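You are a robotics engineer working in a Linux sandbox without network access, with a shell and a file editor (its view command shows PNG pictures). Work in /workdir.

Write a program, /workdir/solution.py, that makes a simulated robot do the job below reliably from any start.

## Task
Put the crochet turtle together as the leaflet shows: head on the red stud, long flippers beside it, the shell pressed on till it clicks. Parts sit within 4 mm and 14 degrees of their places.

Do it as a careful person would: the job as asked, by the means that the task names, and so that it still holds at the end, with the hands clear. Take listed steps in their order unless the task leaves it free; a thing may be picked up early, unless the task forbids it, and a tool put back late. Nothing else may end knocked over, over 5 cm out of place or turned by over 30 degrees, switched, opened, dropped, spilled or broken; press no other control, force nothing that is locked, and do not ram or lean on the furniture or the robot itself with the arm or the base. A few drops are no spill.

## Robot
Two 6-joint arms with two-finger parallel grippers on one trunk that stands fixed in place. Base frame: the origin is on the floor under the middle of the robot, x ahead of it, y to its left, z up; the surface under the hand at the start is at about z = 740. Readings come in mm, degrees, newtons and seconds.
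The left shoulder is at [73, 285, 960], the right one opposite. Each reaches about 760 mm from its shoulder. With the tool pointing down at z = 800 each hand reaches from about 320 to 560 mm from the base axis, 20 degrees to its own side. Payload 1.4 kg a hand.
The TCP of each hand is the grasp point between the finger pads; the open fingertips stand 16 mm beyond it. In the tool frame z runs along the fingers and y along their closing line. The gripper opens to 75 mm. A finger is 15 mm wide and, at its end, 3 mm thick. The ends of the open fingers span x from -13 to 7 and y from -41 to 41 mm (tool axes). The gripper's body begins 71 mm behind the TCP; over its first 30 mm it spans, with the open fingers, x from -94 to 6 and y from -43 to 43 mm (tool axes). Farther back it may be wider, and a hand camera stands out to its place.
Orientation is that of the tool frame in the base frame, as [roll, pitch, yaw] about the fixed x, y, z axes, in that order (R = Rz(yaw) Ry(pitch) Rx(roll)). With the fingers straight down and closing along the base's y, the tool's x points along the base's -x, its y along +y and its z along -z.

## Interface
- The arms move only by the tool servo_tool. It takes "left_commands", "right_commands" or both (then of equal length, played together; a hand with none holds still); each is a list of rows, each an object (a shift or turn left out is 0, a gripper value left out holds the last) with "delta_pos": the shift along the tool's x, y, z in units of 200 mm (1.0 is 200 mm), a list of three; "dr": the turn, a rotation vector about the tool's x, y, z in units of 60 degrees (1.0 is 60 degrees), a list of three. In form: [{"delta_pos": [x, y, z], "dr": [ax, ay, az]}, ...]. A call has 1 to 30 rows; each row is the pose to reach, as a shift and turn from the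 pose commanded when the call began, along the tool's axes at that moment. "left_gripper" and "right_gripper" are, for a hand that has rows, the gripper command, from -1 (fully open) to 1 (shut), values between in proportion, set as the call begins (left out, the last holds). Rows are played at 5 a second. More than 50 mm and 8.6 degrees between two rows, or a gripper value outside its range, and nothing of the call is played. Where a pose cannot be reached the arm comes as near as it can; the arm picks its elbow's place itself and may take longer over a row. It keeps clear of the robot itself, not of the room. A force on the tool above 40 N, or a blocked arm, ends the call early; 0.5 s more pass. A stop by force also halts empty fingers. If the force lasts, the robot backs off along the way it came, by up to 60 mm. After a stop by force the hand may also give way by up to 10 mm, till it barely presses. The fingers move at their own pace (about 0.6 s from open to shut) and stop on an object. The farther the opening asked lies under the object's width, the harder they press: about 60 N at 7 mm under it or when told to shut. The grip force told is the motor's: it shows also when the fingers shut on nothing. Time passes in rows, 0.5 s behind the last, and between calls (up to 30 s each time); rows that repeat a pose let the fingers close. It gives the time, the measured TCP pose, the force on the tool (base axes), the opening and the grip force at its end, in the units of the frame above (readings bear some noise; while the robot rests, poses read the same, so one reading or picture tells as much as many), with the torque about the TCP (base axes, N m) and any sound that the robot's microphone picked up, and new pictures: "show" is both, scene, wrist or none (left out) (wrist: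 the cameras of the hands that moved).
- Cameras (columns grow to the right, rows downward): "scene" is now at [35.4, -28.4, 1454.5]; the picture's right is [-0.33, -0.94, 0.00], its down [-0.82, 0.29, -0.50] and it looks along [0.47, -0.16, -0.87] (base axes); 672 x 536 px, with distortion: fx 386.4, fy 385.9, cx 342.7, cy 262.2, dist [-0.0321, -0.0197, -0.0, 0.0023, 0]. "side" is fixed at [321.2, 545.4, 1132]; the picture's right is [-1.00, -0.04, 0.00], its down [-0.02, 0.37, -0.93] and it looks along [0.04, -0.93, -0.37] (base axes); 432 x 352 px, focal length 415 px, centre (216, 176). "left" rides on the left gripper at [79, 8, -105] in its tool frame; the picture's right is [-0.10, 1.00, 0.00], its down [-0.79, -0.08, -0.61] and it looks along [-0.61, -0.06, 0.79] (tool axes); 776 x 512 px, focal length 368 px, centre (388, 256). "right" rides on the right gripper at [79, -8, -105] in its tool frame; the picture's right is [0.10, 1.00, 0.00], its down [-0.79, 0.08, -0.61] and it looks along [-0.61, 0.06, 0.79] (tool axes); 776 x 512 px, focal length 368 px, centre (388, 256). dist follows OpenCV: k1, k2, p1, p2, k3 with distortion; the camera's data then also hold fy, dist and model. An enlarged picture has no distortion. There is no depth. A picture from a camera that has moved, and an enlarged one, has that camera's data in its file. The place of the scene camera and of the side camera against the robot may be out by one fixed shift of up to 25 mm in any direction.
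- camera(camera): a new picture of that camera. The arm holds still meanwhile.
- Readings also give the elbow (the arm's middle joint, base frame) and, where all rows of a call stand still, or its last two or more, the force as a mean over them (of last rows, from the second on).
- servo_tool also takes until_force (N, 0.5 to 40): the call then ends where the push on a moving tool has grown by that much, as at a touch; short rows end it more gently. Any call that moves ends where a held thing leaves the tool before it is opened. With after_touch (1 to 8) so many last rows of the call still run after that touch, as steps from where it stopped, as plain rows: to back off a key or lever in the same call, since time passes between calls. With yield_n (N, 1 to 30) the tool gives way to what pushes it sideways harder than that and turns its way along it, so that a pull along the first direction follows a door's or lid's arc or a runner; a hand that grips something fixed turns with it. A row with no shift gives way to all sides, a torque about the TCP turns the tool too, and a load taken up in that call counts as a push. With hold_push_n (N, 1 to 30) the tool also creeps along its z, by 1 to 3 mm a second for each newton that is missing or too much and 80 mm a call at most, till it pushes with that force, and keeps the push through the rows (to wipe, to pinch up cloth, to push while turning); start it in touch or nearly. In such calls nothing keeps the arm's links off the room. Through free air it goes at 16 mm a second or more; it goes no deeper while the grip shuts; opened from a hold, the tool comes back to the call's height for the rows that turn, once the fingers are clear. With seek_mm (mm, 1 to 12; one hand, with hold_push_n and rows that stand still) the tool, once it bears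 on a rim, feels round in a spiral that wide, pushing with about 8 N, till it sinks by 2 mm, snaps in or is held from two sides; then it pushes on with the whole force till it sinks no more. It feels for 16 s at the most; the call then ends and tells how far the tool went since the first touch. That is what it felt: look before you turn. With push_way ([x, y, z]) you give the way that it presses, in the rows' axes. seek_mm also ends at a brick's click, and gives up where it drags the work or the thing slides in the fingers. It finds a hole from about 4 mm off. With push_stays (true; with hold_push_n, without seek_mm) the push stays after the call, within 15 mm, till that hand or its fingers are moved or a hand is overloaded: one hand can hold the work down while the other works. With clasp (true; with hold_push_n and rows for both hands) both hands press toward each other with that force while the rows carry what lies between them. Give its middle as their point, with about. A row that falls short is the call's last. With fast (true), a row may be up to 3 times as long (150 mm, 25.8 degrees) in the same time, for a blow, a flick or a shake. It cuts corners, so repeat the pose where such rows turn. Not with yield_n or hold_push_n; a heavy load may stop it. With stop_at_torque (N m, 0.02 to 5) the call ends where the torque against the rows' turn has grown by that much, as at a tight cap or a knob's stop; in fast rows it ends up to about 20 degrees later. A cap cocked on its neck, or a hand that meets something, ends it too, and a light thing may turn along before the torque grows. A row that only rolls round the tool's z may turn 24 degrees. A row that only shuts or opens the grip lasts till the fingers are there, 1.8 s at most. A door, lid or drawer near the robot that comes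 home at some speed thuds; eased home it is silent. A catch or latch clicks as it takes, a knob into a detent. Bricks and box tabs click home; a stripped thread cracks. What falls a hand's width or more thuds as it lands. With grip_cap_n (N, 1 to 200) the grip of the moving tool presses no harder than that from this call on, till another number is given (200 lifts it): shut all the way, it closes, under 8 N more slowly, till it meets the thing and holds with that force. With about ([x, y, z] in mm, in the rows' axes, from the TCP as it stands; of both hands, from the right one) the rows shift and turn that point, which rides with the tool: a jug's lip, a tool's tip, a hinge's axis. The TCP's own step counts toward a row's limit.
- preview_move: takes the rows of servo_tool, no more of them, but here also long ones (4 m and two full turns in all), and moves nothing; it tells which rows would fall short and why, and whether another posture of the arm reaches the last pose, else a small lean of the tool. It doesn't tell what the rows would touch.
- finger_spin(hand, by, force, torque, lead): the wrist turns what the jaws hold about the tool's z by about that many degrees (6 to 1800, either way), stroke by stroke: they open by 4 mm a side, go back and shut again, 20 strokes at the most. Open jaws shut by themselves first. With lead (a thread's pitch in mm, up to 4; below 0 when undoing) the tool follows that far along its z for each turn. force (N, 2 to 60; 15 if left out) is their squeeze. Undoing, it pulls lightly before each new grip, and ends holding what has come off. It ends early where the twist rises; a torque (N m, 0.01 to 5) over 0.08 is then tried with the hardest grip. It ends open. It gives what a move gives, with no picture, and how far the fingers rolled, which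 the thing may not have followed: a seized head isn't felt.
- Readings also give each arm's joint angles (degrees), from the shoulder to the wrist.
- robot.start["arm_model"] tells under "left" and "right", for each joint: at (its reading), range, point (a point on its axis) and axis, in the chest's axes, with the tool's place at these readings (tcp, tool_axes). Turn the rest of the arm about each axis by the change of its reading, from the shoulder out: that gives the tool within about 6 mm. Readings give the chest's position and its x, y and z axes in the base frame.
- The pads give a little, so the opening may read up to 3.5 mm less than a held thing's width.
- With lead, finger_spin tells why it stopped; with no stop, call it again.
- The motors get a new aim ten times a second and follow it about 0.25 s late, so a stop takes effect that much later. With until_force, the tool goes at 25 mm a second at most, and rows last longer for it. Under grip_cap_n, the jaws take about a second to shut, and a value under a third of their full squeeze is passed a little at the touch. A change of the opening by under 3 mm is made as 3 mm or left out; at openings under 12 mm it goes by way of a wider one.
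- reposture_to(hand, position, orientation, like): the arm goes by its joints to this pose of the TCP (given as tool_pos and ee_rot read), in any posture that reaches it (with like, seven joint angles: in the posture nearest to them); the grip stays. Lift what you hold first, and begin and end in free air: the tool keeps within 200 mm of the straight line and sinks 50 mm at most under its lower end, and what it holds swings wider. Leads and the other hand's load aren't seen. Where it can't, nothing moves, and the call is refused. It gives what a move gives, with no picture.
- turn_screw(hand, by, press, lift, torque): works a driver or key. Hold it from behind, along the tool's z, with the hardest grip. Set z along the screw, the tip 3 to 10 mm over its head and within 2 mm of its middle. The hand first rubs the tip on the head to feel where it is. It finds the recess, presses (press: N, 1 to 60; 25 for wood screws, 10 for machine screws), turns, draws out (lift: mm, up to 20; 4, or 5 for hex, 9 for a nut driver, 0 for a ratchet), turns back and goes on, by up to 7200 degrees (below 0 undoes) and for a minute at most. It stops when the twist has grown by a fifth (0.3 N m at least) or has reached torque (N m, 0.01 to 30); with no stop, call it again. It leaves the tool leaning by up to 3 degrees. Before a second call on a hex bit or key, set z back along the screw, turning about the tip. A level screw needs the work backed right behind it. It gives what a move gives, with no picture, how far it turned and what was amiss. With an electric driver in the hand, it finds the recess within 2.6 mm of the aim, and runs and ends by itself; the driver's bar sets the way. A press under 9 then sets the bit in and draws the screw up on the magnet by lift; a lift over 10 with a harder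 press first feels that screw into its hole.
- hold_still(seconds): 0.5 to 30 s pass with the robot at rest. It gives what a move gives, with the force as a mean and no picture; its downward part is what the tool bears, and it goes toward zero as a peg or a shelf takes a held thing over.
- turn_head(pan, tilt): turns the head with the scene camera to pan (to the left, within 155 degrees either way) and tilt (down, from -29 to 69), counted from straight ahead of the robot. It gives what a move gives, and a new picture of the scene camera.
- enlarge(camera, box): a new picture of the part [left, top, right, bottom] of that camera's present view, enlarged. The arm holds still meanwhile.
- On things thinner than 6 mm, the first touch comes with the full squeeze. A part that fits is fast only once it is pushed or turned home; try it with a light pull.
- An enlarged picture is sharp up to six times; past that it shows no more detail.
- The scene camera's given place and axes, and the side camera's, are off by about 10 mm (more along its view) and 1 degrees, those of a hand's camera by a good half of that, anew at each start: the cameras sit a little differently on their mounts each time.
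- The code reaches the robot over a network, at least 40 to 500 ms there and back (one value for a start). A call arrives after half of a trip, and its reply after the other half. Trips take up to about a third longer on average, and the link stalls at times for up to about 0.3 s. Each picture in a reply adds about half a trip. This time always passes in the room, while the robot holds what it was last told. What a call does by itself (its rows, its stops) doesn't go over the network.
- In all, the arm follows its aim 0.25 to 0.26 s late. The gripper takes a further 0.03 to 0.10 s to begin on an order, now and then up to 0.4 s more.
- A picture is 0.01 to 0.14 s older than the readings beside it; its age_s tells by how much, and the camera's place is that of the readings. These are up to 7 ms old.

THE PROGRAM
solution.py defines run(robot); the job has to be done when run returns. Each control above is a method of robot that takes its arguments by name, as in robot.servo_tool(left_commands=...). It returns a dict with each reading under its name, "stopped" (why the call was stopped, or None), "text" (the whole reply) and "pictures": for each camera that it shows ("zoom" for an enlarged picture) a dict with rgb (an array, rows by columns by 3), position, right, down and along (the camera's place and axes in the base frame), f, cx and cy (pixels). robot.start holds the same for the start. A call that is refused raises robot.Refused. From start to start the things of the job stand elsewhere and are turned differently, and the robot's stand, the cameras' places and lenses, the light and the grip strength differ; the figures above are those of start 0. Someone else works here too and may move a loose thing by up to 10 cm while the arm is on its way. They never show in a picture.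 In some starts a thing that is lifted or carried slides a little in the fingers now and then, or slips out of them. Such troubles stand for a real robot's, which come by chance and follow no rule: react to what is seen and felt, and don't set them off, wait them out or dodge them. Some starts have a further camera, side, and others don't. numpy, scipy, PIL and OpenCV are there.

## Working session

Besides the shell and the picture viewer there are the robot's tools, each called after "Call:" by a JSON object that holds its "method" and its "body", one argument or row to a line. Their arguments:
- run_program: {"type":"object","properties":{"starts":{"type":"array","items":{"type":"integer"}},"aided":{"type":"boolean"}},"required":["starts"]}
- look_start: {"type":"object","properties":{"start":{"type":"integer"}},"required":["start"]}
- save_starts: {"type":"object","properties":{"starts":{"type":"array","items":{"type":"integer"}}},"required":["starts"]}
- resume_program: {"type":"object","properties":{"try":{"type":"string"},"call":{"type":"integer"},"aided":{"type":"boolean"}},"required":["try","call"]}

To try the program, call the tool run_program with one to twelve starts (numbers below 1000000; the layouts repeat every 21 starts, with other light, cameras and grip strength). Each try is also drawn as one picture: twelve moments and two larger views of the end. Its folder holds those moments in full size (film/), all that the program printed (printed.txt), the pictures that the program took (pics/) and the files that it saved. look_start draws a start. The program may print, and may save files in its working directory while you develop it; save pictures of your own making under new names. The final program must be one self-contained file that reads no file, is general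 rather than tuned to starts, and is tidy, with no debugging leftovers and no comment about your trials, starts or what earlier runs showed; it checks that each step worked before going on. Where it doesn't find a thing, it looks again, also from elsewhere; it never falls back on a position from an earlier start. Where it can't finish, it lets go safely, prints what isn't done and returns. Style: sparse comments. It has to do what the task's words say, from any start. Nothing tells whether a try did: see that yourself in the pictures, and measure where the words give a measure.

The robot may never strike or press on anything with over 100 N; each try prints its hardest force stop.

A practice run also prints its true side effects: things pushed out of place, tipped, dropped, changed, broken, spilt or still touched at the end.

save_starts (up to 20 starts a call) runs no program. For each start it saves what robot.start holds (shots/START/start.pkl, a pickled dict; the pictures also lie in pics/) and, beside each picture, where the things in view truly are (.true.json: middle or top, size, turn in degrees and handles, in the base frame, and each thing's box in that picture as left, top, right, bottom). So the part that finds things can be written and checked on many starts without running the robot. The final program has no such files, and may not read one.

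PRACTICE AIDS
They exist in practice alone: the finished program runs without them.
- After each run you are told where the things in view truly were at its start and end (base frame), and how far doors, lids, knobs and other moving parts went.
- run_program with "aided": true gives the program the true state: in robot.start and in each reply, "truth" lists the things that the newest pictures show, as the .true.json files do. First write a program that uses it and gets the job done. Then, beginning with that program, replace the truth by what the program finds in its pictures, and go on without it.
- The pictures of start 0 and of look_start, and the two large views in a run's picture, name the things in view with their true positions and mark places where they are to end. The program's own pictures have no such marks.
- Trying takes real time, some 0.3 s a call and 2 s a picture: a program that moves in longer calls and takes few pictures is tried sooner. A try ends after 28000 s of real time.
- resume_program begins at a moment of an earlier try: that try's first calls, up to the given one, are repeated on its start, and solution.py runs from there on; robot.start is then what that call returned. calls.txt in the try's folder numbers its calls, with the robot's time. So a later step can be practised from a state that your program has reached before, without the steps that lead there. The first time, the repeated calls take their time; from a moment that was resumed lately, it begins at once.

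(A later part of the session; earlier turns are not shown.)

```bash
cd /workdir && ls && cat build.sh && wc -l src/*.py && cat src/f_job.py
```

```text
build.sh
dev
pics
runs
shots
solution.py
src
start0
v
#!/bin/sh
cd /workdir
if [ "$1" = final ]; then cat src/[a-y]_*.py | grep -v '# DEBUG' > solution.py
elif [ "$1" = drop ]; then cat src/[a-y]_*.py dev/dbg.py dev/rec.py dev/inject.py > solution.py
else cat src/[a-y]_*.py dev/dbg.py dev/rec.py > solution.py; fi
python -m py_compile solution.py && wc -l solution.py; rm -rf __pycache__
  170 src/a_shapes.py
  221 src/b_vision.py
  211 src/c_hand.py
  187 src/d_table.py
  204 src/e_plan.py
  495 src/f_job.py
 1488 total


# The job

STUD_TOUCH, PIN_TOUCH = 11.5, 35
PANS = (-10, -30, 12)
# How far one sighting can be trusted: x, y, z, tilt about x and y, yaw.
NOISE = dict(belly=(1, 1, 1, 0.4, 0.4, 0.5), shell=(1, 1, 1, 1.5, 1.5, 500))
LOOSE = (20, 20, 20, 12, 12, 20)


def region(kind, T, margin):
    points = np.concatenate(MODELS[kind].corners)
    low, high = points.min(0), points.max(0)
    return apply(T, bar(low[0] - margin, high[0] + margin, high[1] + margin, 0, high[2]))


def strayed(kind, off):
    """How far a limb's middle has moved sideways when it is off its place by a pose."""
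    return abs(apply(off, Part(kind, np.eye(4)).middle())[1])


def askew(part):
    """Poses in which a part may have come to rest after a fall."""
    if part.kind == "shell":
        tilts = [(0, 0), (18, 0), (-18, 0), (0, 18), (0, -18)]
        return [level(part.pose) @ shift(z=z) @ turn(x, y) for z in (15, 30) for x, y in tilts]
    middle = np.array([GRIPS[part.kind][0], 0, 10])
    tilts = [(0, 0, 12), (0, 14, 5), (0, -14, 5), (40, 0, 3), (-40, 0, 3)]
    return [level(part.pose) @ shift(*middle + [0, 0, z]) @ turn(x, y) @ shift(*-middle) for x, y, z in tilts]


class Job:
    def __init__(self, robot):
        self.robot = robot
        self.hands = [Hand(robot, "left"), Hand(robot, "right")]
        self.table = self.anchor = self.last_belly = self.pan = self.whole = None
        self.filled, self.redone, self.tried = [], set(), defaultdict(Counter)
        self.troubles, self.ready, self.closed = 0, False, False

    # Looking

    def scene_views(self, pan):
        if pan != self.pan:
            self.whole = self.robot.turn_head(pan=pan, tilt=60)["pictures"]["scene"]
            self.pan = pan
        back, fix = inv(told_pose(self.whole)), np.eye(4) if self.anchor is None else self.anchor
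        tiles = [apply(back @ shift(y=y), bar(200, 680, 270, TABLE, TABLE)) for y in (-370, 150)]
        pictures = [zoom(self.robot, "scene", self.whole, tile) for tile in tiles]
        return [View(picture, fix @ told_pose(picture)) for picture in pictures]

    def hand_views(self, hand):
        """A picture of the table from above, taken past the fingers."""
        self.travel(hand, shift(330, 0.55 * hand.base[1], 1030) @ turn(y=-10) @ DOWN)
        view = hand.look(apply(hand.pose @ hand.mount, [(-500, -500, 100), (500, 500, 100)]))
        view.size[1] = view.project(hand.pose, (6, 0, FINGERTIP))[0][1] - 30
        self.park(hand)
        return [view]

    def pans(self):
        return np.roll(PANS, -(self.troubles // 2)).tolist()

    def survey(self):
        """Finds the parts, looking from other places as long as some are missing."""
        pans = self.pans()
        table = self.table = Table(self.scene_views(pans[0]), self.filled, self.last_belly)
        for place in pans[1:] + self.hands[::-1]:
            if table.complete():
                break
            debug('LOOK AGAIN', [p.kind for p in table.parts()])  # DEBUG
            table.add(self.hand_views(place) if place in self.hands else self.scene_views(place))
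        debug('survey', [(p.kind, p.pose[:2, 3].round().tolist(), round(yaw_of(p.pose))) for p in table.parts(*table.seated.values())], list(table.seated))  # DEBUG
        if not table.belly:
            raise Trouble("the belly wasn't found")
        self.last_belly = level(table.belly.pose)

    def align(self, hand):
        """Brings a hand and the head camera into one frame, from the belly as both see it."""
        belly, surveyed = self.table.belly, self.table.belly.pose
        way = (surveyed[:3, 3] - hand.base)[:2]
        spot = hand.base[:2] + way * np.clip(norm(way) - 60, 220, 440) / norm(way)
        self.travel(hand, flat(*spot, np.degrees(np.arctan2(way[1], way[0])), 870) @ DOWN)
        self.sight(hand, belly, 55 + 10 * self.troubles)
        self.park(hand)
        table = Table(self.scene_views(self.pans()[0]), [])
        if not table.belly or norm((table.belly.pose - surveyed)[:3, 3]) > 5:
            raise Trouble("the belly has been moved")
        sighted = np.r_[hand.calibration.orient("belly", yaw_of(surveyed), 1.3), belly.pose[2, 3]]
        debug('oriented', sighted - belly.pose[:3, 3], round(wrap(yaw_of(surveyed) - yaw_of(belly.pose)), 1))  # DEBUG
        if self.anchor is None:
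            self.anchor = shift(*sighted - table.match("belly", surveyed, (20, 20, 30, 1, 1, 20))[0][:3, 3])
        else:
            hand.rebase((surveyed[:3, 3] - sighted) * (1, 1, 0))
        hand.aligned = True
        debug('anchor', self.anchor[:3, 3], hand.name, hand.origin, hand.calibration.offsets)  # DEBUG

    def sight(self, hand, part, span=0):
        """Updates a part's pose from the hand's camera; it may be a span away."""
        view = hand.look(region(part.kind, part.pose, 10 + 0.8 * span))
        others = [hand.fingers()]
        if part is self.table.belly:
            others += [(limb.model, limb_at(part.pose, seat).pose) for seat, limb in self.table.seated.items()]
        T, score = view.search(part.model, part.pose, span, others)
        if span and part is not self.table.belly:
            for guess in askew(part):
                if score > 0.55:
                    break
                T, score = max((T, score), view.search(part.model, guess, span, others, LOOSE), key=by_score)
        debug(' sight', hand.name, part.kind, round(score, 2), six(inv(part.pose) @ T), 'z %.1f tilt %.1f' % (T[2, 3] - TABLE, tilt_of(T)))  # DEBUG
        if score < 0.35:
            raise Trouble(f"the {part.name} isn't where it was seen")
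        if part.kind == "shell":
            T = T @ turn(z=yaw_of(part.pose) - yaw_of(T))
        part.pose = hand.learn(part.kind, T, NOISE.get(part.kind, (1, 1, 2, 2, 2, 1)))

    def register(self, hand, part, surveyed):
        """Shifts a hand's frame part of the way from where it has sighted a part to where that was surveyed."""
        step = (surveyed - part.pose)[:3, 3] * (1, 1, 0)
        debug(' register', hand.name, round(norm(step)), step[:2], hand.origin[:2], hand.calibration.offsets)  # DEBUG
        if norm(step) > 30 and not self.troubles:
            raise Trouble(f"the {part.name} has been moved")
        step *= 0.6 / max(1, norm(step) / 30)
        hand.rebase(step)
        part.pose = shift(*step) @ part.pose

    def find_load(self, hand, view, others=()):
        """Updates how the load lies in the fingers, where it may have slid or swung."""
        load, others = hand.load, [hand.fingers(), *others]
        spin = 1 if load.kind == "shell" else 5
        T, score = view.fit(load.model, hand.pose @ hand.held, (4, 2.5, 1.5, 0.8), (4, 4, 4, 5, 5, spin), others)
        for swing, x, z in product((0, 12, -12, 25, -25), (0, 8, -8), (0, 8)):
            if score > 0.7 * hand.clarity:
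                break
            guess = hand.pose @ shift(x, 0, z) @ turn(y=swing) @ hand.held
            found = view.fit(load.model, guess, (7, 4, 2.5, 1.5, 0.8), (9, 9, 9, 9, 9, spin), others)
            T, score = max((T, score), found, key=by_score)
        slid = six(inv(hand.pose @ hand.held @ shift(z=14)) @ T @ shift(z=14))  # DEBUG
        debug('   SLID' if norm(slid[:3]) > 3 or norm(slid[3:]) > 4 else '   load', round(score, 2), slid, hand.opening)  # DEBUG
        if score < 0.28:
            raise Trouble(f"the {load.name} wasn't seen in the fingers")
        hand.held, hand.clarity = inv(hand.pose) @ T, (hand.clarity + score) / 2
        return load.model, T

    def check_load(self, hand):
        self.find_load(hand, hand.look(region(hand.load.kind, hand.pose @ hand.held, 12)))

    # Moving

    def travel(self, hand, goal, opening=None):
        """Goes to a pose by the lowest way that keeps clear of everything."""
        points = hand_outline(opening or hand.opening)
        if hand.load:
            points = np.r_[points, apply(hand.held, hand.load.skirt())]
        obstacles = self.table.parts(hand.load)

        def raised(T, height):
            return T @ shift(z=max(0, TABLE + height - apply(T, points)[:, 2].min()) / T[2, 2])

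        routes = []
        for height, detour in product((25, 40, 55, 78, 110), (False, True)):
            a, b = raised(hand.pose, height), raised(goal, height)
            route = [a, hand.drawn_in(a), hand.drawn_in(b), b] if detour else [a, b]
            rows = np.array(hand.path(route, 15))
            swept = hand.outline(rows, points)
            room, spare = self.table.room(swept), hand.spare(rows)
            clear = min(gap(swept, obstacles).min() - 14, room.min() - min(8, room[0] - 2, room[-1] - 2),
                        5 * (spare.min() - min(0, spare[0], spare[-1])))
            routes.append((route, min(clear, 0)))
            if clear >= 0:
                break
        route, clear = max(routes, key=by_score)
        debug(' travel', hand.name, len(routes), round(clear, 1), round(hand.spare(goal)))  # DEBUG
        if clear < -12 and goal is not hand.rest:
            raise Trouble(f"no clear way for the {hand.name} hand was found")
        if norm((route[0] - hand.pose)[:3, 3]) > 5:
            hand.go(route[0], pace=12)
        hand.go(*route[1:], goal, pace=22 if hand.load else 32, opening=opening)

    def park(self, hand):
        if norm((hand.pose - hand.rest)[:3, 3]) > 40:
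            if self.table:
                self.travel(hand, hand.rest, opening=75)
            else:
                hand.go(hand.rest, opening=75)

    def fetch(self, hand, part, grasp):
        """Takes a part up; returns the grasp that was used."""
        def target(back=0):
            return grasp.on(part) @ shift(z=-back)

        hand.calibration.forget(part.kind)
        crowded, surveyed = self.table.crowded(part), part.pose
        self.travel(hand, shift(z=25 * crowded) @ target(STAND_OFF), max(grasp.opening, 55))
        self.sight(hand, part, 30 if self.troubles < 2 else 50)
        if not crowded:
            self.register(hand, part, surveyed)
        else:
            for other in self.table.neighbours(part, 20):
                with suppress(Trouble):
                    self.sight(hand, other, 20)
            grasp = roomiest(part, grasp, self.table.parts(part), self.tried[part.kind])
            debug(' roomiest', grasp.middle, grasp.cost)  # DEBUG
            self.tried[part.kind][grasp.middle[0]] += 1
        if hand.spare(target()) < -6:
            raise Trouble(f"the {part.name} lies too far from the {hand.name} hand")
        hand.nudge(target(30), pace=10, opening=grasp.opening)
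        self.sight(hand, part)
        hand.settle(target(28), within=(2, 5), tries=2)
        lead = hand.lead
        hand.nudge(target(3), pace=6)
        if (hand.lead - lead)[2] > -7.5 or hand.force[2] < 5:
            hand.settle(target(), within=(1.2, 1))
        debug(' at grasp', six(inv(target()) @ hand.pose), hand.force)  # DEBUG
        if norm((target() - hand.pose)[:3, 3]) > 5:
            raise Trouble(f"the fingers didn't get round the {part.name}")
        hand.grip(0, 7, grip_cap_n=200 if part.kind in ("belly", "shell") else 45)
        debug(' gripped', hand.opening, six(inv(target()) @ hand.pose))  # DEBUG
        if not -8 < hand.opening - grasp.width < 6:
            raise Trouble(f"the grip on the {part.name} failed")
        for each in self.hands:
            each.calibration.forget(part.kind)
        hand.load, hand.held, hand.clarity = part, inv(hand.pose) @ part.pose, 0.65
        hand.taken_at, hand.clicked = hand.pose, False
        hand.nudge(hand.pose @ shift(z=-25), pace=7)
        self.check_load(hand)
        return grasp

    def let_go(self, hand):
        """Opens the fingers and backs away from what they held."""
        load = hand.load
        load.pose = hand.pose @ hand.held
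        hand.grip(hand.opening + 16, 3, grip_cap_n=200)
        hand.load = None
        hand.nudge(hand.pose @ shift(z=-45), pace=9)

    def set_down(self, hand, goal):
        """Lowers the hand over a goal pose of the tool till its load meets the table."""
        def target(height=0):
            points = np.r_[apply(hand.held, np.concatenate(hand.load.model.corners)), hand_outline(hand.opening)]
            return shift(z=TABLE + height - apply(goal, points)[:, 2].min()) @ goal

        self.travel(hand, target(22))
        self.check_load(hand)
        hand.nudge(target(3), pace=6)
        hand.settle(target(-1), within=(3, 1.5), tries=2)
        debug(' set down', six(inv(target()) @ hand.pose), hand.force)  # DEBUG
        if (hand.pose - target())[2, 3] > 7:
            raise Trouble(f"the {hand.load.name} didn't get down to the table")
        self.let_go(hand)

    # Fitting

    def thread(self, hand, place, point, touch, see):
        """Lowers the load till the hole at a point of it slips over a stud or pin that it meets at a height.

        place(height) is the load's pose above its seat. see() refreshes the belly's pose and the load's.
        Steering a load that rests on the stud would drag the belly, so it is lifted for another try.
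        The height of such a touch tells how far the camera misjudges the load's distance.
        """
        def miss():
            return apply(hand.pose @ hand.held, point) - apply(place(0), point) - error

        def hover(height):
            return shift(*probe + error) @ place(touch + height) @ inv(hand.held), apply(hand.held, point)

        error = np.zeros(3)
        for attempt in range(8):
            probe = (attempt > 2) * apply(turn(z=137 * attempt), (1, 0, 0))
            hand.nudge(*hover(10), pace=6)
            for _ in range(3):
                hand.settle(*hover(7.5), (0.9, 2))
                see()
                if norm((miss() - probe)[:2]) < 1.5:
                    break
            lead = hand.lead
            for _ in range(14):
                x, y, z = miss() - probe
                down = 0.5 if touch < z < touch + 6 and np.hypot(x, y) > 1 else 2.8
                hand.creep((-np.clip(x, -2, 2), -np.clip(y, -2, 2), -down))
                see()
                debug('   step', miss(), hand.lead - lead, hand.force)  # DEBUG
                depth = touch - miss()[2]
                if depth > 4.3 and norm(miss()[:2]) < 5:
                    return miss
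                if norm((hand.lead - lead) / (5, 5, 9.5)) > (1 if -1.5 < depth < 2.5 else 1.5):
                    break
            if (hand.lead - lead)[2] < -8.5 and -6 < depth < 1.5:
                sightline = (hand.pose @ hand.mount)[:3, 3] - apply(hand.pose @ hand.held, point)
                error -= 0.8 * depth * sightline / sightline[2]
            debug(' MISSED', error)  # DEBUG
            hand.creep(lead - hand.lead + (0, 0, 15))
        raise Trouble(f"the {hand.load.name} didn't slip into its place")

    def fit_limb(self, hand, seat):
        table, belly, limb = self.table, self.table.belly, hand.load

        def place(height):
            return belly.pose @ seat_pose(seat[1]) @ shift(z=height)

        def see(span=0):
            view = hand.look(np.r_[apply(place(0), bar(-60, 25, 62 + span / 2, 5, 20)),
                                   region(limb.kind, hand.pose @ hand.held, 4)])
            others = [(MODELS[at[0]], limb_at(belly.pose, at).pose) for at in table.seated]
            others.append(self.find_load(hand, view, others + [(belly.model, belly.pose)]))
            B, score = view.search(belly.model, belly.pose, span, others + [hand.fingers()])
            debug('  see %.2f' % score, 'eye', six(inv(B @ seat_pose(seat[1]) @ shift(z=14)) @ others[-1][1] @ shift(z=14)), 'belly', six(inv(belly.pose) @ B))  # DEBUG
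            if score < 0.35:
                raise Trouble("the belly isn't where it was seen")
            belly.pose = hand.learn("belly", B, NOISE["belly"]) if span else B

        self.travel(hand, place(34) @ inv(hand.held))
        see(30 if self.troubles < 2 else 50)
        miss = self.thread(hand, place, EYELET, STUD_TOUCH, see)
        hand.creep((0, 0, -max(miss()[2], 1)), pace=3)
        self.let_go(hand)
        table.seated[seat] = limb
        table.loose.remove(limb)
        if seat not in self.inspect(hand, [seat]):
            raise Trouble(f"the {limb.name} doesn't sit in its place")
        self.filled.append(seat)

    def inspect(self, hand, seats):
        """Measures limbs against the belly; returns how far those that sit on their studs are off their places."""
        belly, found = self.table.belly, {}
        limbs = {seat: limb_at(belly.pose, seat) for seat in self.table.seated}
        view = hand.look(np.concatenate([region("belly", belly.pose, 10)] +
                                        [region(seat[0], limbs[seat].pose, 8) for seat in seats]))
        others = [hand.fingers()] + [(limb.model, limb.pose) for limb in limbs.values()]
        B, score = view.search(belly.model, belly.pose, 10, others)
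        if score < 0.35:
            raise Trouble("the belly isn't where it was seen")
        for seat in seats:
            place = limb_at(B, seat)
            T, limb_score = view.fit(place.model, place.pose, (6, 4, 2.5, 1.5, 0.9), (3, 3, 3, 3, 3, 8),
                                     [hand.fingers(), (belly.model, B)])
            off = inv(place.pose) @ T
            debug(' inspect', seat, '%.2f %.2f' % (score, limb_score), six(shift(z=-14) @ off @ shift(z=14)))  # DEBUG
            if limb_score > 0.2 and norm(apply(off, EYELET) - EYELET) < 5 and norm(rotvec(off)) < 12:
                found[seat] = off
        belly.pose = hand.learn("belly", B, NOISE["belly"])
        return found

    def check_limbs(self, hand):
        """Checks all limbs before the shell covers them; returns them as one model in the belly's frame."""
        offs = self.inspect(hand, SEATS)
        crooked = {seat for seat, off in offs.items() if strayed(seat[0], off) > 3.6} - self.redone
        self.redone |= crooked
        self.filled = [seat for seat in offs if seat not in crooked]
        if self.filled != SEATS:
            raise Trouble("not all the limbs sit in their places")
        return Model([(TINT_NAMES[tint], apply(seat_pose(angle) @ off, corners)) for (kind, angle), off in offs.items()
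                      for tint, corners in zip(MODELS[kind].tints, MODELS[kind].corners)])

    def fit_shell(self, move):
        """The shell hides the belly from the hand's camera, so the limbs serve as marks."""
        hand, shell, belly = move.hand, move.part, self.table.belly

        def place(height):
            return flat(*belly.pose[:2, 3], yaw_of(move.goal), belly.pose[2, 3] + height)

        def see(span=0):
            view = hand.look(apply(belly.pose, lathe([(125, 0)])))
            others = [hand.fingers(), self.find_load(hand, view)]
            B, score = view.search(marks, belly.pose, span, others, (10, 10, 1, 0.3, 0.3, 3))
            debug('  shell %.2f' % score, 'belly', six(inv(belly.pose) @ B), 'rel', six(inv(B) @ others[1][1]))  # DEBUG
            if score < 0.3:
                raise Trouble("the limbs weren't seen round the shell")
            belly.pose = B

        self.travel(hand, place(60) @ move.grasp.pose)
        surveyed = belly.pose
        self.sight(hand, belly, 30 if self.troubles < 2 else 50)
        self.register(hand, belly, surveyed)
        hand.nudge(place(42) @ move.grasp.pose, pace=8)
        marks, origin = self.check_limbs(hand), hand.origin
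        self.fetch(hand, shell, move.grasp)
        belly.pose = shift(*hand.origin - origin) @ belly.pose
        self.travel(hand, place(58) @ inv(hand.held))
        see(15)
        lead = hand.lead
        self.press(hand, self.thread(hand, place, np.zeros(3), PIN_TOUCH, see))
        hand.creep((lead - hand.lead) * (0, 0, 1), pace=12)
        if not hand.clicked:
            raise Trouble("the shell didn't click")
        self.let_go(hand)
        view = hand.look(apply(belly.pose, lathe([(125, 0)])))
        T, shell_score = view.search(shell.model, place(RIM_TOP), 10, [hand.fingers()])
        B, score = view.search(marks, belly.pose, 10, [hand.fingers(), (shell.model, T)])
        off = shift(z=-RIM_TOP) @ inv(B) @ T
        debug(' closed %.2f %.2f' % (shell_score, score), six(inv(B) @ T))  # DEBUG
        if min(score, shell_score) > 0.4 and (norm(off[:3, 3]) > 6 or tilt_of(off) > 8):
            raise Trouble("the shell doesn't sit on the belly")
        self.closed = True

    def press(self, hand, miss):
        """Presses the shell down till it clicks or the push has grown too hard."""
        for _ in range(30):
            if hand.clicked or hand.force[2] > 36:
                break
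            guided = miss()[2] > RIM_TOP + 3
            try:
                hand.creep([*-0.7 * miss()[:2] * guided, -4 if guided else -6])
            except Trouble:
                if not hand.clicked:
                    raise
            debug('  press', miss(), hand.force, hand.clicked)  # DEBUG

    # The whole

    def unload(self, hand):
        """Puts a load back where it came from."""
        hand.grip(0, 4)
        if hand.opening < 4:
            hand.load = None
            return
        try:
            self.set_down(hand, hand.taken_at)
        except Trouble:
            if hand.load:
                self.travel(hand, shift(z=30) @ hand.taken_at)
                hand.go(shift(z=4) @ hand.taken_at, pace=5)
                self.let_go(hand)

    def recover(self, hand):
        """Frees a hand of its load and parks it."""
        for attempt in range(4):
            try:
                if hand.load and attempt < 2:
                    self.unload(hand)
                elif hand.load:
                    self.let_go(hand)
                elif hand.pose[2, 3] < TABLE + 70:
                    if hand.shut:
                        hand.grip(hand.opening + 15, 3, grip_cap_n=200)
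                    hand.nudge(hand.pose @ shift(z=-45), pace=9)
                self.park(hand)
                return
            except (Trouble, self.robot.Refused) as trouble:
                print("Trouble:", trouble)

    def prepare(self):
        for hand in self.hands:
            self.park(hand)
        for hand in self.hands:
            if not hand.calibrate():
                hand.go(hand.drawn_in(hand.rest))
                hand.calibrate()
                self.park(hand)
        self.ready = True

    def step(self):
        """Looks at the table and makes one move."""
        if not self.ready:
            self.prepare()
        self.survey()
        distance = {hand: norm((self.table.belly.pose[:3, 3] - hand.base)[:2]) for hand in self.hands}
        for hand in sorted(self.hands, key=distance.get):
            if self.anchor is None or not hand.aligned and not self.troubles and distance[hand] < 610:
                return self.align(hand)
        move = Planner(self.table, self.hands, self.tried).next_move()
        debug('MOVE', move.hand.name, move.part.kind, move.grasp.angles, move.goal[:2, 3], round(yaw_of(move.goal)), move.seat)  # DEBUG
        self.filled = [seat for seat, limb in self.table.seated.items() if limb is not move.part]
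        self.tried[move.part.kind][move.hand.name, move.grasp.angles] += 1
        if move.seat == "shell":
            self.fit_shell(move)
        else:
            grasp = self.fetch(move.hand, move.part, move.grasp)
            if move.seat:
                self.fit_limb(move.hand, move.seat)
                self.troubles = 0
            else:
                self.set_down(move.hand, move.goal @ grasp.pose)
        if move.part is not self.table.belly:
            del self.tried[move.part.kind]
        self.park(move.hand)

    def work(self):
        for _ in range(60):
            try:
                self.step()
            except (Trouble, self.robot.Refused) as trouble:
                print("Trouble:", trouble)
                self.troubles += 1
                for hand in self.hands:
                    self.recover(hand)
            if self.closed:
                print("The turtle is finished.")
                return
            if self.troubles > 6:
                break
        print("Not fitted:", ", ".join([NAMES[seat[0]] for seat in SEATS if seat not in self.filled] + ["shell"]))


def run(robot):
    Job(robot).work()
```

```bash
cd /workdir && cat src/b_vision.py src/c_hand.py
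```

```text
# Matching models to pictures

class View:
    def __init__(self, picture, pose):
        self.pose, self.back = pose, inv(pose)
        self.f, self.centre = picture["f"], np.array([picture["cx"], picture["cy"]]) - 0.5
        self.size = np.array(picture["rgb"].shape[1::-1])
        self.rgb = cv2.GaussianBlur(picture["rgb"].astype(np.float32), (0, 0), 1.0) + 4

    def project(self, T, points):
        P = apply(self.back @ T, points)
        return P[..., :2] / np.maximum(P[..., 2:], 1) * self.f + self.centre, P[..., 2]

    def inside(self, pixels):
        return ((pixels > 4) & (pixels < self.size - 5)).all(-1)

    def sample(self, pixels):
        pixels = pixels.astype(np.float32)
        return cv2.remap(self.rgb, pixels[..., 0], pixels[..., 1], cv2.INTER_LINEAR, borderMode=cv2.BORDER_REPLICATE)

    def cast(self, things, pixels):
        """Depth and tint of the nearest piece at each pixel."""
        depth, seen = np.full(len(pixels), 1e9), np.zeros(len(pixels), int)
        rays = np.c_[(pixels - self.centre) / self.f, np.ones(len(pixels))]
        for model, T in things:
            eye = inv(T) @ self.pose
            for corners, planes, tint in zip(model.corners, model.planes, model.tints):
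                q = self.project(T, corners)[0]
                i = np.flatnonzero(((pixels >= q.min(0)) & (pixels <= q.max(0))).all(1))
                if len(i):
                    slope = rays[i] @ eye[:3, :3].T @ planes[:, :3].T
                    t = -(planes @ eye[:, 3]) / (slope + 1e-12)
                    near, far = np.where(slope < 0, t, 0).max(1), np.where(slope >= 0, t, 1e9).min(1)
                    hit = (near < far) & (near < depth[i])
                    depth[i[hit]], seen[i[hit]] = near[hit], tint
        return depth, seen

    def outline(self, model, T, others):
        """Visible edge points of a model, their normals in the picture and the change of tint across them."""
        found = []
        for corners, tint in zip(model.corners, model.tints):
            q, depth = self.project(T, corners)
            a = cv2.convexHull(q.astype(np.float32), returnPoints=False)[:, 0]
            b = np.roll(a, -1)
            side = q[b] - q[a]
            length = norm(side, axis=1) + 1e-9
            run = np.r_[0, np.cumsum(length)]
            count = int(np.clip(run[-1] * depth.mean() / self.f / 1.2, 0, 400)) + 4
            s = (np.arange(count) + 0.5) / count * run[-1]
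            i = np.searchsorted(run, s) - 1
            t = ((s - run[i]) / length[i])[:, None]
            found.append(np.c_[corners[a[i]] * (1 - t) + corners[b[i]] * t,
                               side[i, ::-1] * [1, -1] / length[i, None], np.full(count, tint)])
        found = np.concatenate(found)
        found = found[self.inside(self.project(T, found[:, :3])[0])]
        points, normals, own = found[:, :3], found[:, 3:5], found[:, 5]
        q, depth = self.project(T, points)
        nudge = normals * 0.45 * self.f / depth[:, None]
        behind, seen = self.cast([(model, T), *others], np.r_[q - nudge, q + nudge])
        inner, outer = seen.reshape(2, -1)
        change = TINT_TABLE[inner] - TINT_TABLE[outer]
        keep = (inner == own) & (norm(change, axis=1) > 0.1) & (behind[len(q):] > depth - 1)
        keep &= outer != TINT_NAMES.index("dark")
        return points[keep], normals[keep], change[keep]

    def edges(self, T, points, normals, change, reach):
        """The best matching edge within reach of each point, and how clear it is."""
        q, depth = self.project(T, points)
        scale = self.f / depth.mean()
        pitch = max(0.5, reach * scale / 24)
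        k = int(reach * scale / pitch) + 4
        s = np.arange(-k, k + 1) * pitch
        line = q[:, None] + normals[:, None] * s[:, None]
        aside = normals[:, None, ::-1] * [1, -1] * 0.35 * scale
        colours = (self.sample(line) + self.sample(line + aside) + self.sample(line - aside)) / 3
        if reach < 2:
            # The tint's logarithm would shift a blurred edge towards its dark side.
            colours = np.exp(colours / colours.mean(1, keepdims=True))
        p = np.einsum("nsc,nc->ns", tint_of(colours), edge_filter(change))
        d, s = p[:, :-4] + p[:, 1:-3] - p[:, 3:-1] - p[:, 4:], s[2:-2]
        i, j = np.arange(len(d)), np.argmax(d[:, 1:-1] * (1 - 0.4 * (s[1:-1] / s[-1]) ** 2), 1) + 1
        a, b, c = d[i, j - 1], d[i, j], d[i, j + 1]
        at = s[j] + pitch * np.clip(0.5 * (a - c) / np.minimum(a - 2 * b + c, -1e-6), -0.5, 0.5)
        return q + normals * at[:, None], (b >= np.maximum(a, c)) * np.clip(3 * b - 0.2, 0, 1)

    def fit(self, model, T, reaches=(3, 2, 1.2, 0.8), slack=(20, 20, 20, 5, 5, 20), others=()):
        """Refines a pose; the score is the share of the outline that lies on edges."""
        first, prior = T, 1 / np.array(slack, float) ** 2
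        for reach in reaches:
            points, normals, change = self.outline(model, T, others)
            if len(points) < 40:
                return first, 0.0
            goal, clear = self.edges(T, points, normals, change, reach)
            for step in range(6):
                q, depth = self.project(T, points)
                mm = depth.mean() / self.f
                miss = ((goal - q) * normals).sum(1) * mm
                pull = np.c_[normals * self.f, -(normals * (q - self.centre)).sum(1)] / depth[:, None]
                pull = pull @ (self.back @ T)[:3, :3] * mm
                J = np.c_[pull, np.radians(np.cross(points, pull))]
                spread = reach * max(0.15, 0.6 ** (step + 1))
                weight = clear / (1 + (miss / spread) ** 2) ** 2 / spread ** 2 / 6
                home = inv(T) @ first
                x = np.linalg.solve(J.T @ (J * weight[:, None]) + np.diag(prior),
                                    J.T @ (weight * miss) + prior * np.r_[home[:3, 3], rotvec(home)])
                T = T @ frame(rot(x[3:]), x[:3])
        return T, float(np.mean(clear * (abs(miss) < max(0.4, 0.8 * mm))))

    def scan(self, model, T, span, others):
        """The three likeliest poses within a span of T, sliding and turning a little on the table."""
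        points, normals, change = (a[::3] for a in self.outline(model, T, others))
        if len(points) < 15:
            return [T]
        middle, steps = points.mean(0), np.arange(-span, span + 1, 2.5)
        poses = np.array([T @ shift(*middle) @ turn(z=yaw) @ shift(*-middle) for yaw in (-6, 0, 6)])
        poses = (np.array([shift(x, y) for x, y in product(steps, steps)])[:, None] @ poses).reshape(-1, 4, 4)
        q, depth = self.project(poses, points)
        aside = normals * 2 * self.f / depth.mean()
        match = ((tint_of(self.sample(q - aside)) - tint_of(self.sample(q + aside))) * edge_filter(change)).sum(-1)
        score, best = np.clip(match, -0.3, 0.6).mean(1), []
        for _ in range(3):
            best.append(poses[score.argmax()])
            score[norm((poses - best[-1])[:, :2, 3], axis=1) < 8] = -1
        return best

    def search(self, model, T, span, others=(), slack=(20, 20, 20, 2, 2, 20)):
        """As fit, for a part that may be a span away."""
        best, stiffer = (T, 0.0), np.minimum(slack, (20, 20, 8, slack[3] / 2, slack[4] / 2, 10))
        for T in self.scan(model, T, span, others) if span else [T]:
            if span:
                T, _ = self.fit(model, T, (6, 4), stiffer, others)
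            best = max(best, self.fit(model, T, (4, 2.5, 1.5, 0.9), slack, others), key=by_score)
            if best[1] > 0.55:
                break
        return best


def by_score(found):
    return found[1]


def tint_of(rgb):
    return np.log(np.stack([rgb.mean(-1), rgb[..., 1] / rgb[..., 0], rgb[..., 2] / rgb[..., 1]], -1))


def edge_filter(change):
    """Weights that turn an expected change of tint into 1, going by colour where there is any."""
    coloured = norm(change[:, 1:], axis=1) > 0.15
    change = change * np.where(coloured[:, None], [0.15, 1, 1], [1, 0.3, 0.3])
    return change / (change ** 2).sum(1)[:, None]


def told_pose(picture):
    axes = np.c_[picture["right"], picture["down"], picture["along"]]
    return frame(Rotation.from_matrix(axes).as_matrix(), picture["position"])


def zoom(robot, camera, whole, points):
    """An enlarged picture that takes in the given points (camera axes) as far as the view allows."""
    size = np.array(whole["rgb"].shape[1::-1])
    q = points[:, :2] / np.maximum(points[:, 2:], 20) * whole["f"] + [whole["cx"], whole["cy"]]
    q = np.clip(q, 0, size)
    half = size / 2 * np.clip((np.ptp(q, axis=0) / size).max(), 0.17, 1)
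    middle = np.clip((q.min(0) + q.max(0)) / 2, half, size - half)
    box = [int(round(v)) for v in np.r_[middle - half, middle + half]]
    return robot.enlarge(camera=camera, box=box)["pictures"]["zoom"]


class Calibration:
    """A Kalman filter for an arm's joint offsets and the places of the things that its camera has sighted.

    Things lie level on the table and stay put, so each sighting tells something about the arm.
    """

    def __init__(self):
        self.x = np.zeros(6)
        self.cov = np.diag(np.square([0.7, 1, 1, 1.8, 1.8, 3]))
        self.marks = {}

    @property
    def offsets(self):
        return self.x[:6]

    def forget(self, name):
        self.marks.pop(name, None)

    def rebase(self, step):
        for index in self.marks.values():
            self.x[index[:2]] += step[:2]

    def mark(self, name, T):
        self.marks[name] = np.arange(3) + len(self.x)
        self.x = np.r_[self.x, T[:2, 3], yaw_of(T)]
        self.cov = np.pad(self.cov, (0, 3))
        self.cov[-3:, -3:] = np.eye(3) * 1e4

    def orient(self, name, yaw, noise):
        """Takes in a thing's yaw as known from elsewhere, and returns its x and y."""
        i = self.marks[name][2]
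        gain = self.cov[i] / (self.cov[i, i] + noise ** 2)
        self.x, self.cov = self.x + gain * wrap(yaw - self.x[i]), self.cov - np.outer(gain, self.cov[i])
        return self.x[self.marks[name][:2]]

    def update(self, name, T, J, noise):
        """J tells how the offsets shift and turn the sighted pose T."""
        for _ in range(2):
            if name not in self.marks:
                self.mark(name, T)
            x, y, yaw = self.x[self.marks[name]]
            miss = np.r_[x - T[0, 3], y - T[1, 3], TABLE - T[2, 3], np.degrees([T[1, 2], -T[0, 2]]),
                         wrap(yaw - yaw_of(T))]
            H = np.pad(J, ((0, 0), (0, len(self.x) - 6)))
            H[[0, 1, 5], self.marks[name]] = -1
            S = H @ self.cov @ H.T + np.diag(np.square(noise))
            if miss @ np.linalg.solve(S, miss) < 25:
                gain = self.cov @ H.T @ inv(S)
                self.x, self.cov = self.x + gain @ miss, self.cov - gain @ S @ gain.T
                return
            self.forget(name)


# The arms

DOWN = turn(y=180)


class Hand:
    """One arm. Its poses are its readings, shifted into the survey's frame and corrected by the calibration."""

    def __init__(self, robot, name):
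        self.robot, self.name, self.calibration, self.origin = robot, name, Calibration(), np.zeros(3)
        arm = robot.start["arm_model"][name]
        joints = [i for i, (low, high) in enumerate(arm["range"]) if high > low]
        point, tool = np.array(arm["point"])[joints], np.array(arm["tool_axes"])
        wrist = point[5] + tool[2] * ((point[4] - point[5]) @ tool[2])
        self.base = np.r_[point[0, :2], point[1, 2]] + robot.start["chest position"]
        self.reach_out = norm((point[1] - point[0])[:2])
        self.links = norm(point[2] - point[1]), norm(point[3] - point[2]), norm(wrist - point[3])
        self.tip = tool @ (arm["tcp"] - wrist) * [1, 0, 1]
        self.note(robot.start)
        self.aim = self.read
        # Limits in the geometric angles of joints(); the elbow keeps off its stretched pose.
        spare = np.array(arm["range"])[joints] - np.array(arm["at"])[joints, None]
        self.limits = self.joints(self.read)[:, None] + spare
        self.limits[0], self.limits[4], self.limits[5] = (-110, 110), (-85, 85), arm["range"][joints[5]]
        self.limits[2, 0] = 19
        self.whole = robot.start["pictures"][name]
        self.mount, self.certainty = inv(self.read) @ told_pose(self.whole), 0.4
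        self.rest = shift(330, self.base[1], 1130) @ turn(y=-50) @ DOWN
        self.load = self.held = self.clarity = self.taken_at = None
        self.clicked = self.shut = self.aligned = False

    def note(self, reply):
        R = Rotation.from_euler("xyz", reply[self.name + "_ee_rot"], degrees=True).as_matrix()
        self.read = frame(R, self.origin + reply[self.name + "_tool_pos"])
        self.opening, self.force = reply[self.name + "_opening"], reply[self.name + "_ft_force"]

    def rebase(self, step):
        """Shifts the frame of this arm's poses."""
        self.origin, self.base = self.origin + step, self.base + step
        self.read, self.aim = shift(*step) @ self.read, shift(*step) @ self.aim
        self.calibration.rebase(step)

    def wrist(self, T):
        return T[..., :3, 3] - T[..., :3, :3] @ self.tip - self.base

    def joints(self, T):
        """Inverse kinematics for a pose or a stack of poses."""
        w, x, z = self.wrist(T), T[..., :3, 0], T[..., :3, 2]
        swing = np.arctan2(w[..., 1], w[..., 0])
        c, s = np.cos(swing), np.sin(swing)
        pitch = np.arctan2(z[..., 0] * c + z[..., 1] * s, z[..., 2]) % (2 * np.pi)
        side = np.arcsin(z[..., 0] * s - z[..., 1] * c)
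        hinge = np.stack([np.cos(pitch) * c, np.cos(pitch) * s, -np.sin(pitch)], -1)
        roll = np.arctan2((np.cross(hinge, x) * z).sum(-1), (hinge * x).sum(-1))
        upper, fore, last = self.links
        r = np.hypot(w[..., 0], w[..., 1]) - self.reach_out - last * np.sin(pitch)
        h = w[..., 2] - last * np.cos(pitch)
        elbow = np.arccos(np.clip((r * r + h * h - upper ** 2 - fore ** 2) / (2 * upper * fore), -1, 1))
        shoulder = np.arctan2(r, h) - np.arctan2(fore * np.sin(elbow), upper + fore * np.cos(elbow))
        return np.degrees(np.stack([swing, shoulder, elbow, pitch - shoulder - elbow, side, roll], -1))

    def outline(self, T, points):
        """Points of the tool at each pose, and with them the side of the forearm that faces the wall."""
        q = np.radians(self.joints(T))
        swing, pitch = q[..., 0], q[..., 1:4].sum(-1)
        link = np.stack([np.sin(pitch) * np.cos(swing), np.sin(pitch) * np.sin(swing), np.cos(pitch)], -1)
        forearm = self.base + self.wrist(T) - self.links[2] * link - [0, 75, 0]
        return np.concatenate([apply(T, points), forearm[..., None, :]], -2)

    def chain(self, q):
        """The tool's pose, and a point and the direction of each joint's axis."""
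        steps = [self.base, (self.reach_out, 0, 0), *[(0, 0, link) for link in self.links], (0, 0, 0)]
        T, points, axes = np.eye(4), [], []
        for step, axis, angle in zip(steps, (2, 1, 1, 1, 0, 2), q):
            T = T @ frame(rot(np.eye(3)[axis] * angle), step)
            points.append(T[:3, 3])
            axes.append(T[:3, axis])
        return T @ shift(*self.tip), np.array(points), np.array(axes)

    def corrected(self, T, sign=1):
        q = self.joints(T)
        return self.chain(q + sign * self.calibration.offsets)[0] @ inv(self.chain(q)[0]) @ T

    @property
    def pose(self):
        return self.corrected(self.read)

    @property
    def lead(self):
        """How far the aim runs ahead of the soft arm."""
        return (self.aim - self.read)[:3, 3]

    def within_reach(self, T):
        q = self.joints(T)
        return self.chain(q + (11 - q[2]) * np.array([0, -0.5, 1, -0.5, 0, 0]))[0] if q[2] < 11 else T

    def spare(self, T):
        """Degrees left to the nearest joint limit."""
        q = self.joints(T)
        read = q - self.calibration.offsets
        left = np.minimum(read - self.limits[:, 0], self.limits[:, 1] - read)
        left[..., 2] = np.minimum(left[..., 2], q[..., 2] - self.limits[2, 0]) / 1.4
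        return left.min(-1)

    def play(self, poses, opening=None, **options):
        """Plays poses, given as the robot reads them."""
        if opening is not None:
            options[self.name + "_gripper"] = float(np.clip(1 - opening / 37.5, -1, 1))
            self.shut = opening == 0
        for i in range(0, len(poses), 22):
            chunk = [self.within_reach(T) for T in poses[i:i + 22]]
            rows = [dict(delta_pos=(T[:3, 3] / 200).tolist(), dr=(rotvec(T) / 60).tolist())
                    for T in inv(self.aim) @ chunk]
            reply = self.robot.servo_tool(**{self.name + "_commands": rows}, **options)
            self.note(reply)
            self.aim = self.read if reply["stopped"] or "out of reach" in reply["text"] else chunk[-1]
            if "out of reach" in reply["text"]: debug('SHORT', reply["text"][reply["text"].index("out of reach"):][:200])  # DEBUG
            if reply.get("heard"): debug('HEARD', reply["heard"])  # DEBUG
            self.clicked |= any(sound in str(reply.get("heard")) for sound in ("snap", "click"))
            if reply["stopped"]:
                raise Trouble(f"the {self.name} arm was stopped: {reply['stopped']}")
            if "leant on" in reply["text"]:
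                raise Trouble(f"the {self.name} arm touched something")

    def between(self, a, b, pace):
        """Rows from a to b, with the wrist on an arc round the shoulder."""
        qa, qb, wa, wb = self.joints(a), self.joints(b), self.wrist(a), self.wrist(b)
        dq = qb - qa
        angle = np.hypot(abs(dq[0]) + abs(dq[5]), abs(dq[1:4].sum()) + abs(dq[4]))
        count = int(max((norm(wb - wa) + 1.5 * angle) / pace, angle / 7.5)) + 1
        rows = []
        for t in np.arange(1, count) / count:
            q = qa + t * dq
            R = self.chain(q)[0][:3, :3]
            r = (1 - t) * norm(wa[:2]) + t * norm(wb[:2])
            w = np.array([r * np.cos(np.radians(q[0])), r * np.sin(np.radians(q[0])), wa[2] + t * (wb[2] - wa[2])])
            rows.append(frame(R, self.base + w + R @ self.tip))
        return rows + [b]

    def path(self, poses, pace):
        return [T for a, b in zip(poses, poses[1:]) for T in self.between(a, b, pace)]

    def go(self, *targets, pace=30, opening=None):
        rows = self.path([self.aim] + [self.corrected(T, -1) for T in targets], pace)
        self.play(rows + rows[-1:], opening)
        if norm((self.read - rows[-1])[:3, 3]) > 30:
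            raise Trouble(f"the {self.name} arm fell short")

    def drawn_in(self, T):
        """The same posture of the wrist, in the middle of the arm's working space."""
        w = self.wrist(T)
        swing = turn(z=-22 * np.sign(self.base[1]) - self.joints(T)[0])
        inward = np.r_[w[:2], 0] * (340 / norm(w[:2]) - 1)
        return shift(*self.base) @ swing @ shift(*inward - self.base) @ T

    def nudge(self, T, point=(0, 0, 0), pace=4, opening=None):
        """Turns and shifts the aim by what the tool lacks to the pose T, exactly so for one point of it."""
        want = self.corrected(T, -1)
        R = want[:3, :3] @ self.read[:3, :3].T
        goal = frame(R, apply(want, point) - R @ apply(self.read, point)) @ self.aim
        self.play(self.between(self.aim, goal, pace) + [goal], opening)

    def creep(self, step, pace=4):
        goal = shift(*step) @ self.aim
        self.play(self.between(self.aim, goal, pace) + [goal])

    def settle(self, T, point=(0, 0, 0), within=(1, 1), tries=4):
        """Works against the joints' friction till a point of the tool is in place, across and in height."""
        for _ in range(tries):
            miss = apply(T, point) - apply(self.pose, point)
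            if norm(miss) > 25 or norm(miss[:2]) < within[0] and abs(miss[2]) < within[1]:
                break
            self.creep(0.8 * miss)

    def grip(self, opening, rows=3, **options):
        self.play([self.aim] * rows, opening, **options)

    def look(self, points):
        if self.joints(self.read)[2] < 17:
            # A stretched arm is slow to come to rest.
            self.note(self.robot.hold_still(seconds=1.5))
            debug(' stretched', self.joints(self.read))  # DEBUG
        picture = zoom(self.robot, self.name, self.whole, apply(inv(self.pose @ self.mount), points))
        return View(picture, self.pose @ self.mount)

    def fingers(self):
        return finger_model(self.opening), self.pose

    def calibrate(self):
        """Finds where the camera sits from the outline of the open fingers; returns whether that was clear."""
        view = self.look(apply(self.pose, bar(-40, 15, 70, -30, 25)))
        model, slack = finger_model(self.opening), (12, 12, 12, 0.4, 0.4, 0.4)
        for (x, y), z in product([(0, 0), (6, 0), (-6, 0), (0, 6), (0, -6)], (0, 10, -10, 20, -20)):
            T, _ = view.fit(model, view.pose @ shift(x, y, z) @ view.back @ self.pose, (12, 8, 5), slack)
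            T, score = view.fit(model, T, (4, 2.5, 1.5, 0.9), slack)
            if score > self.certainty:
                self.mount, self.certainty = inv(T) @ view.pose, score
            if score > 0.58:
                break
        debug('calibrate', self.name, self.certainty, self.mount[:3, 3])  # DEBUG
        return self.certainty > 0.54

    def learn(self, name, T, noise):
        """Feeds a sighting to the calibration and returns it as it reads afterwards."""
        relative = inv(self.pose) @ T
        _, points, axes = self.chain(self.joints(self.pose))
        J = np.c_[np.radians(np.cross(axes, T[:3, 3] - points)), axes].T
        self.calibration.update(name, T, J, noise)
        return self.pose @ relative
```

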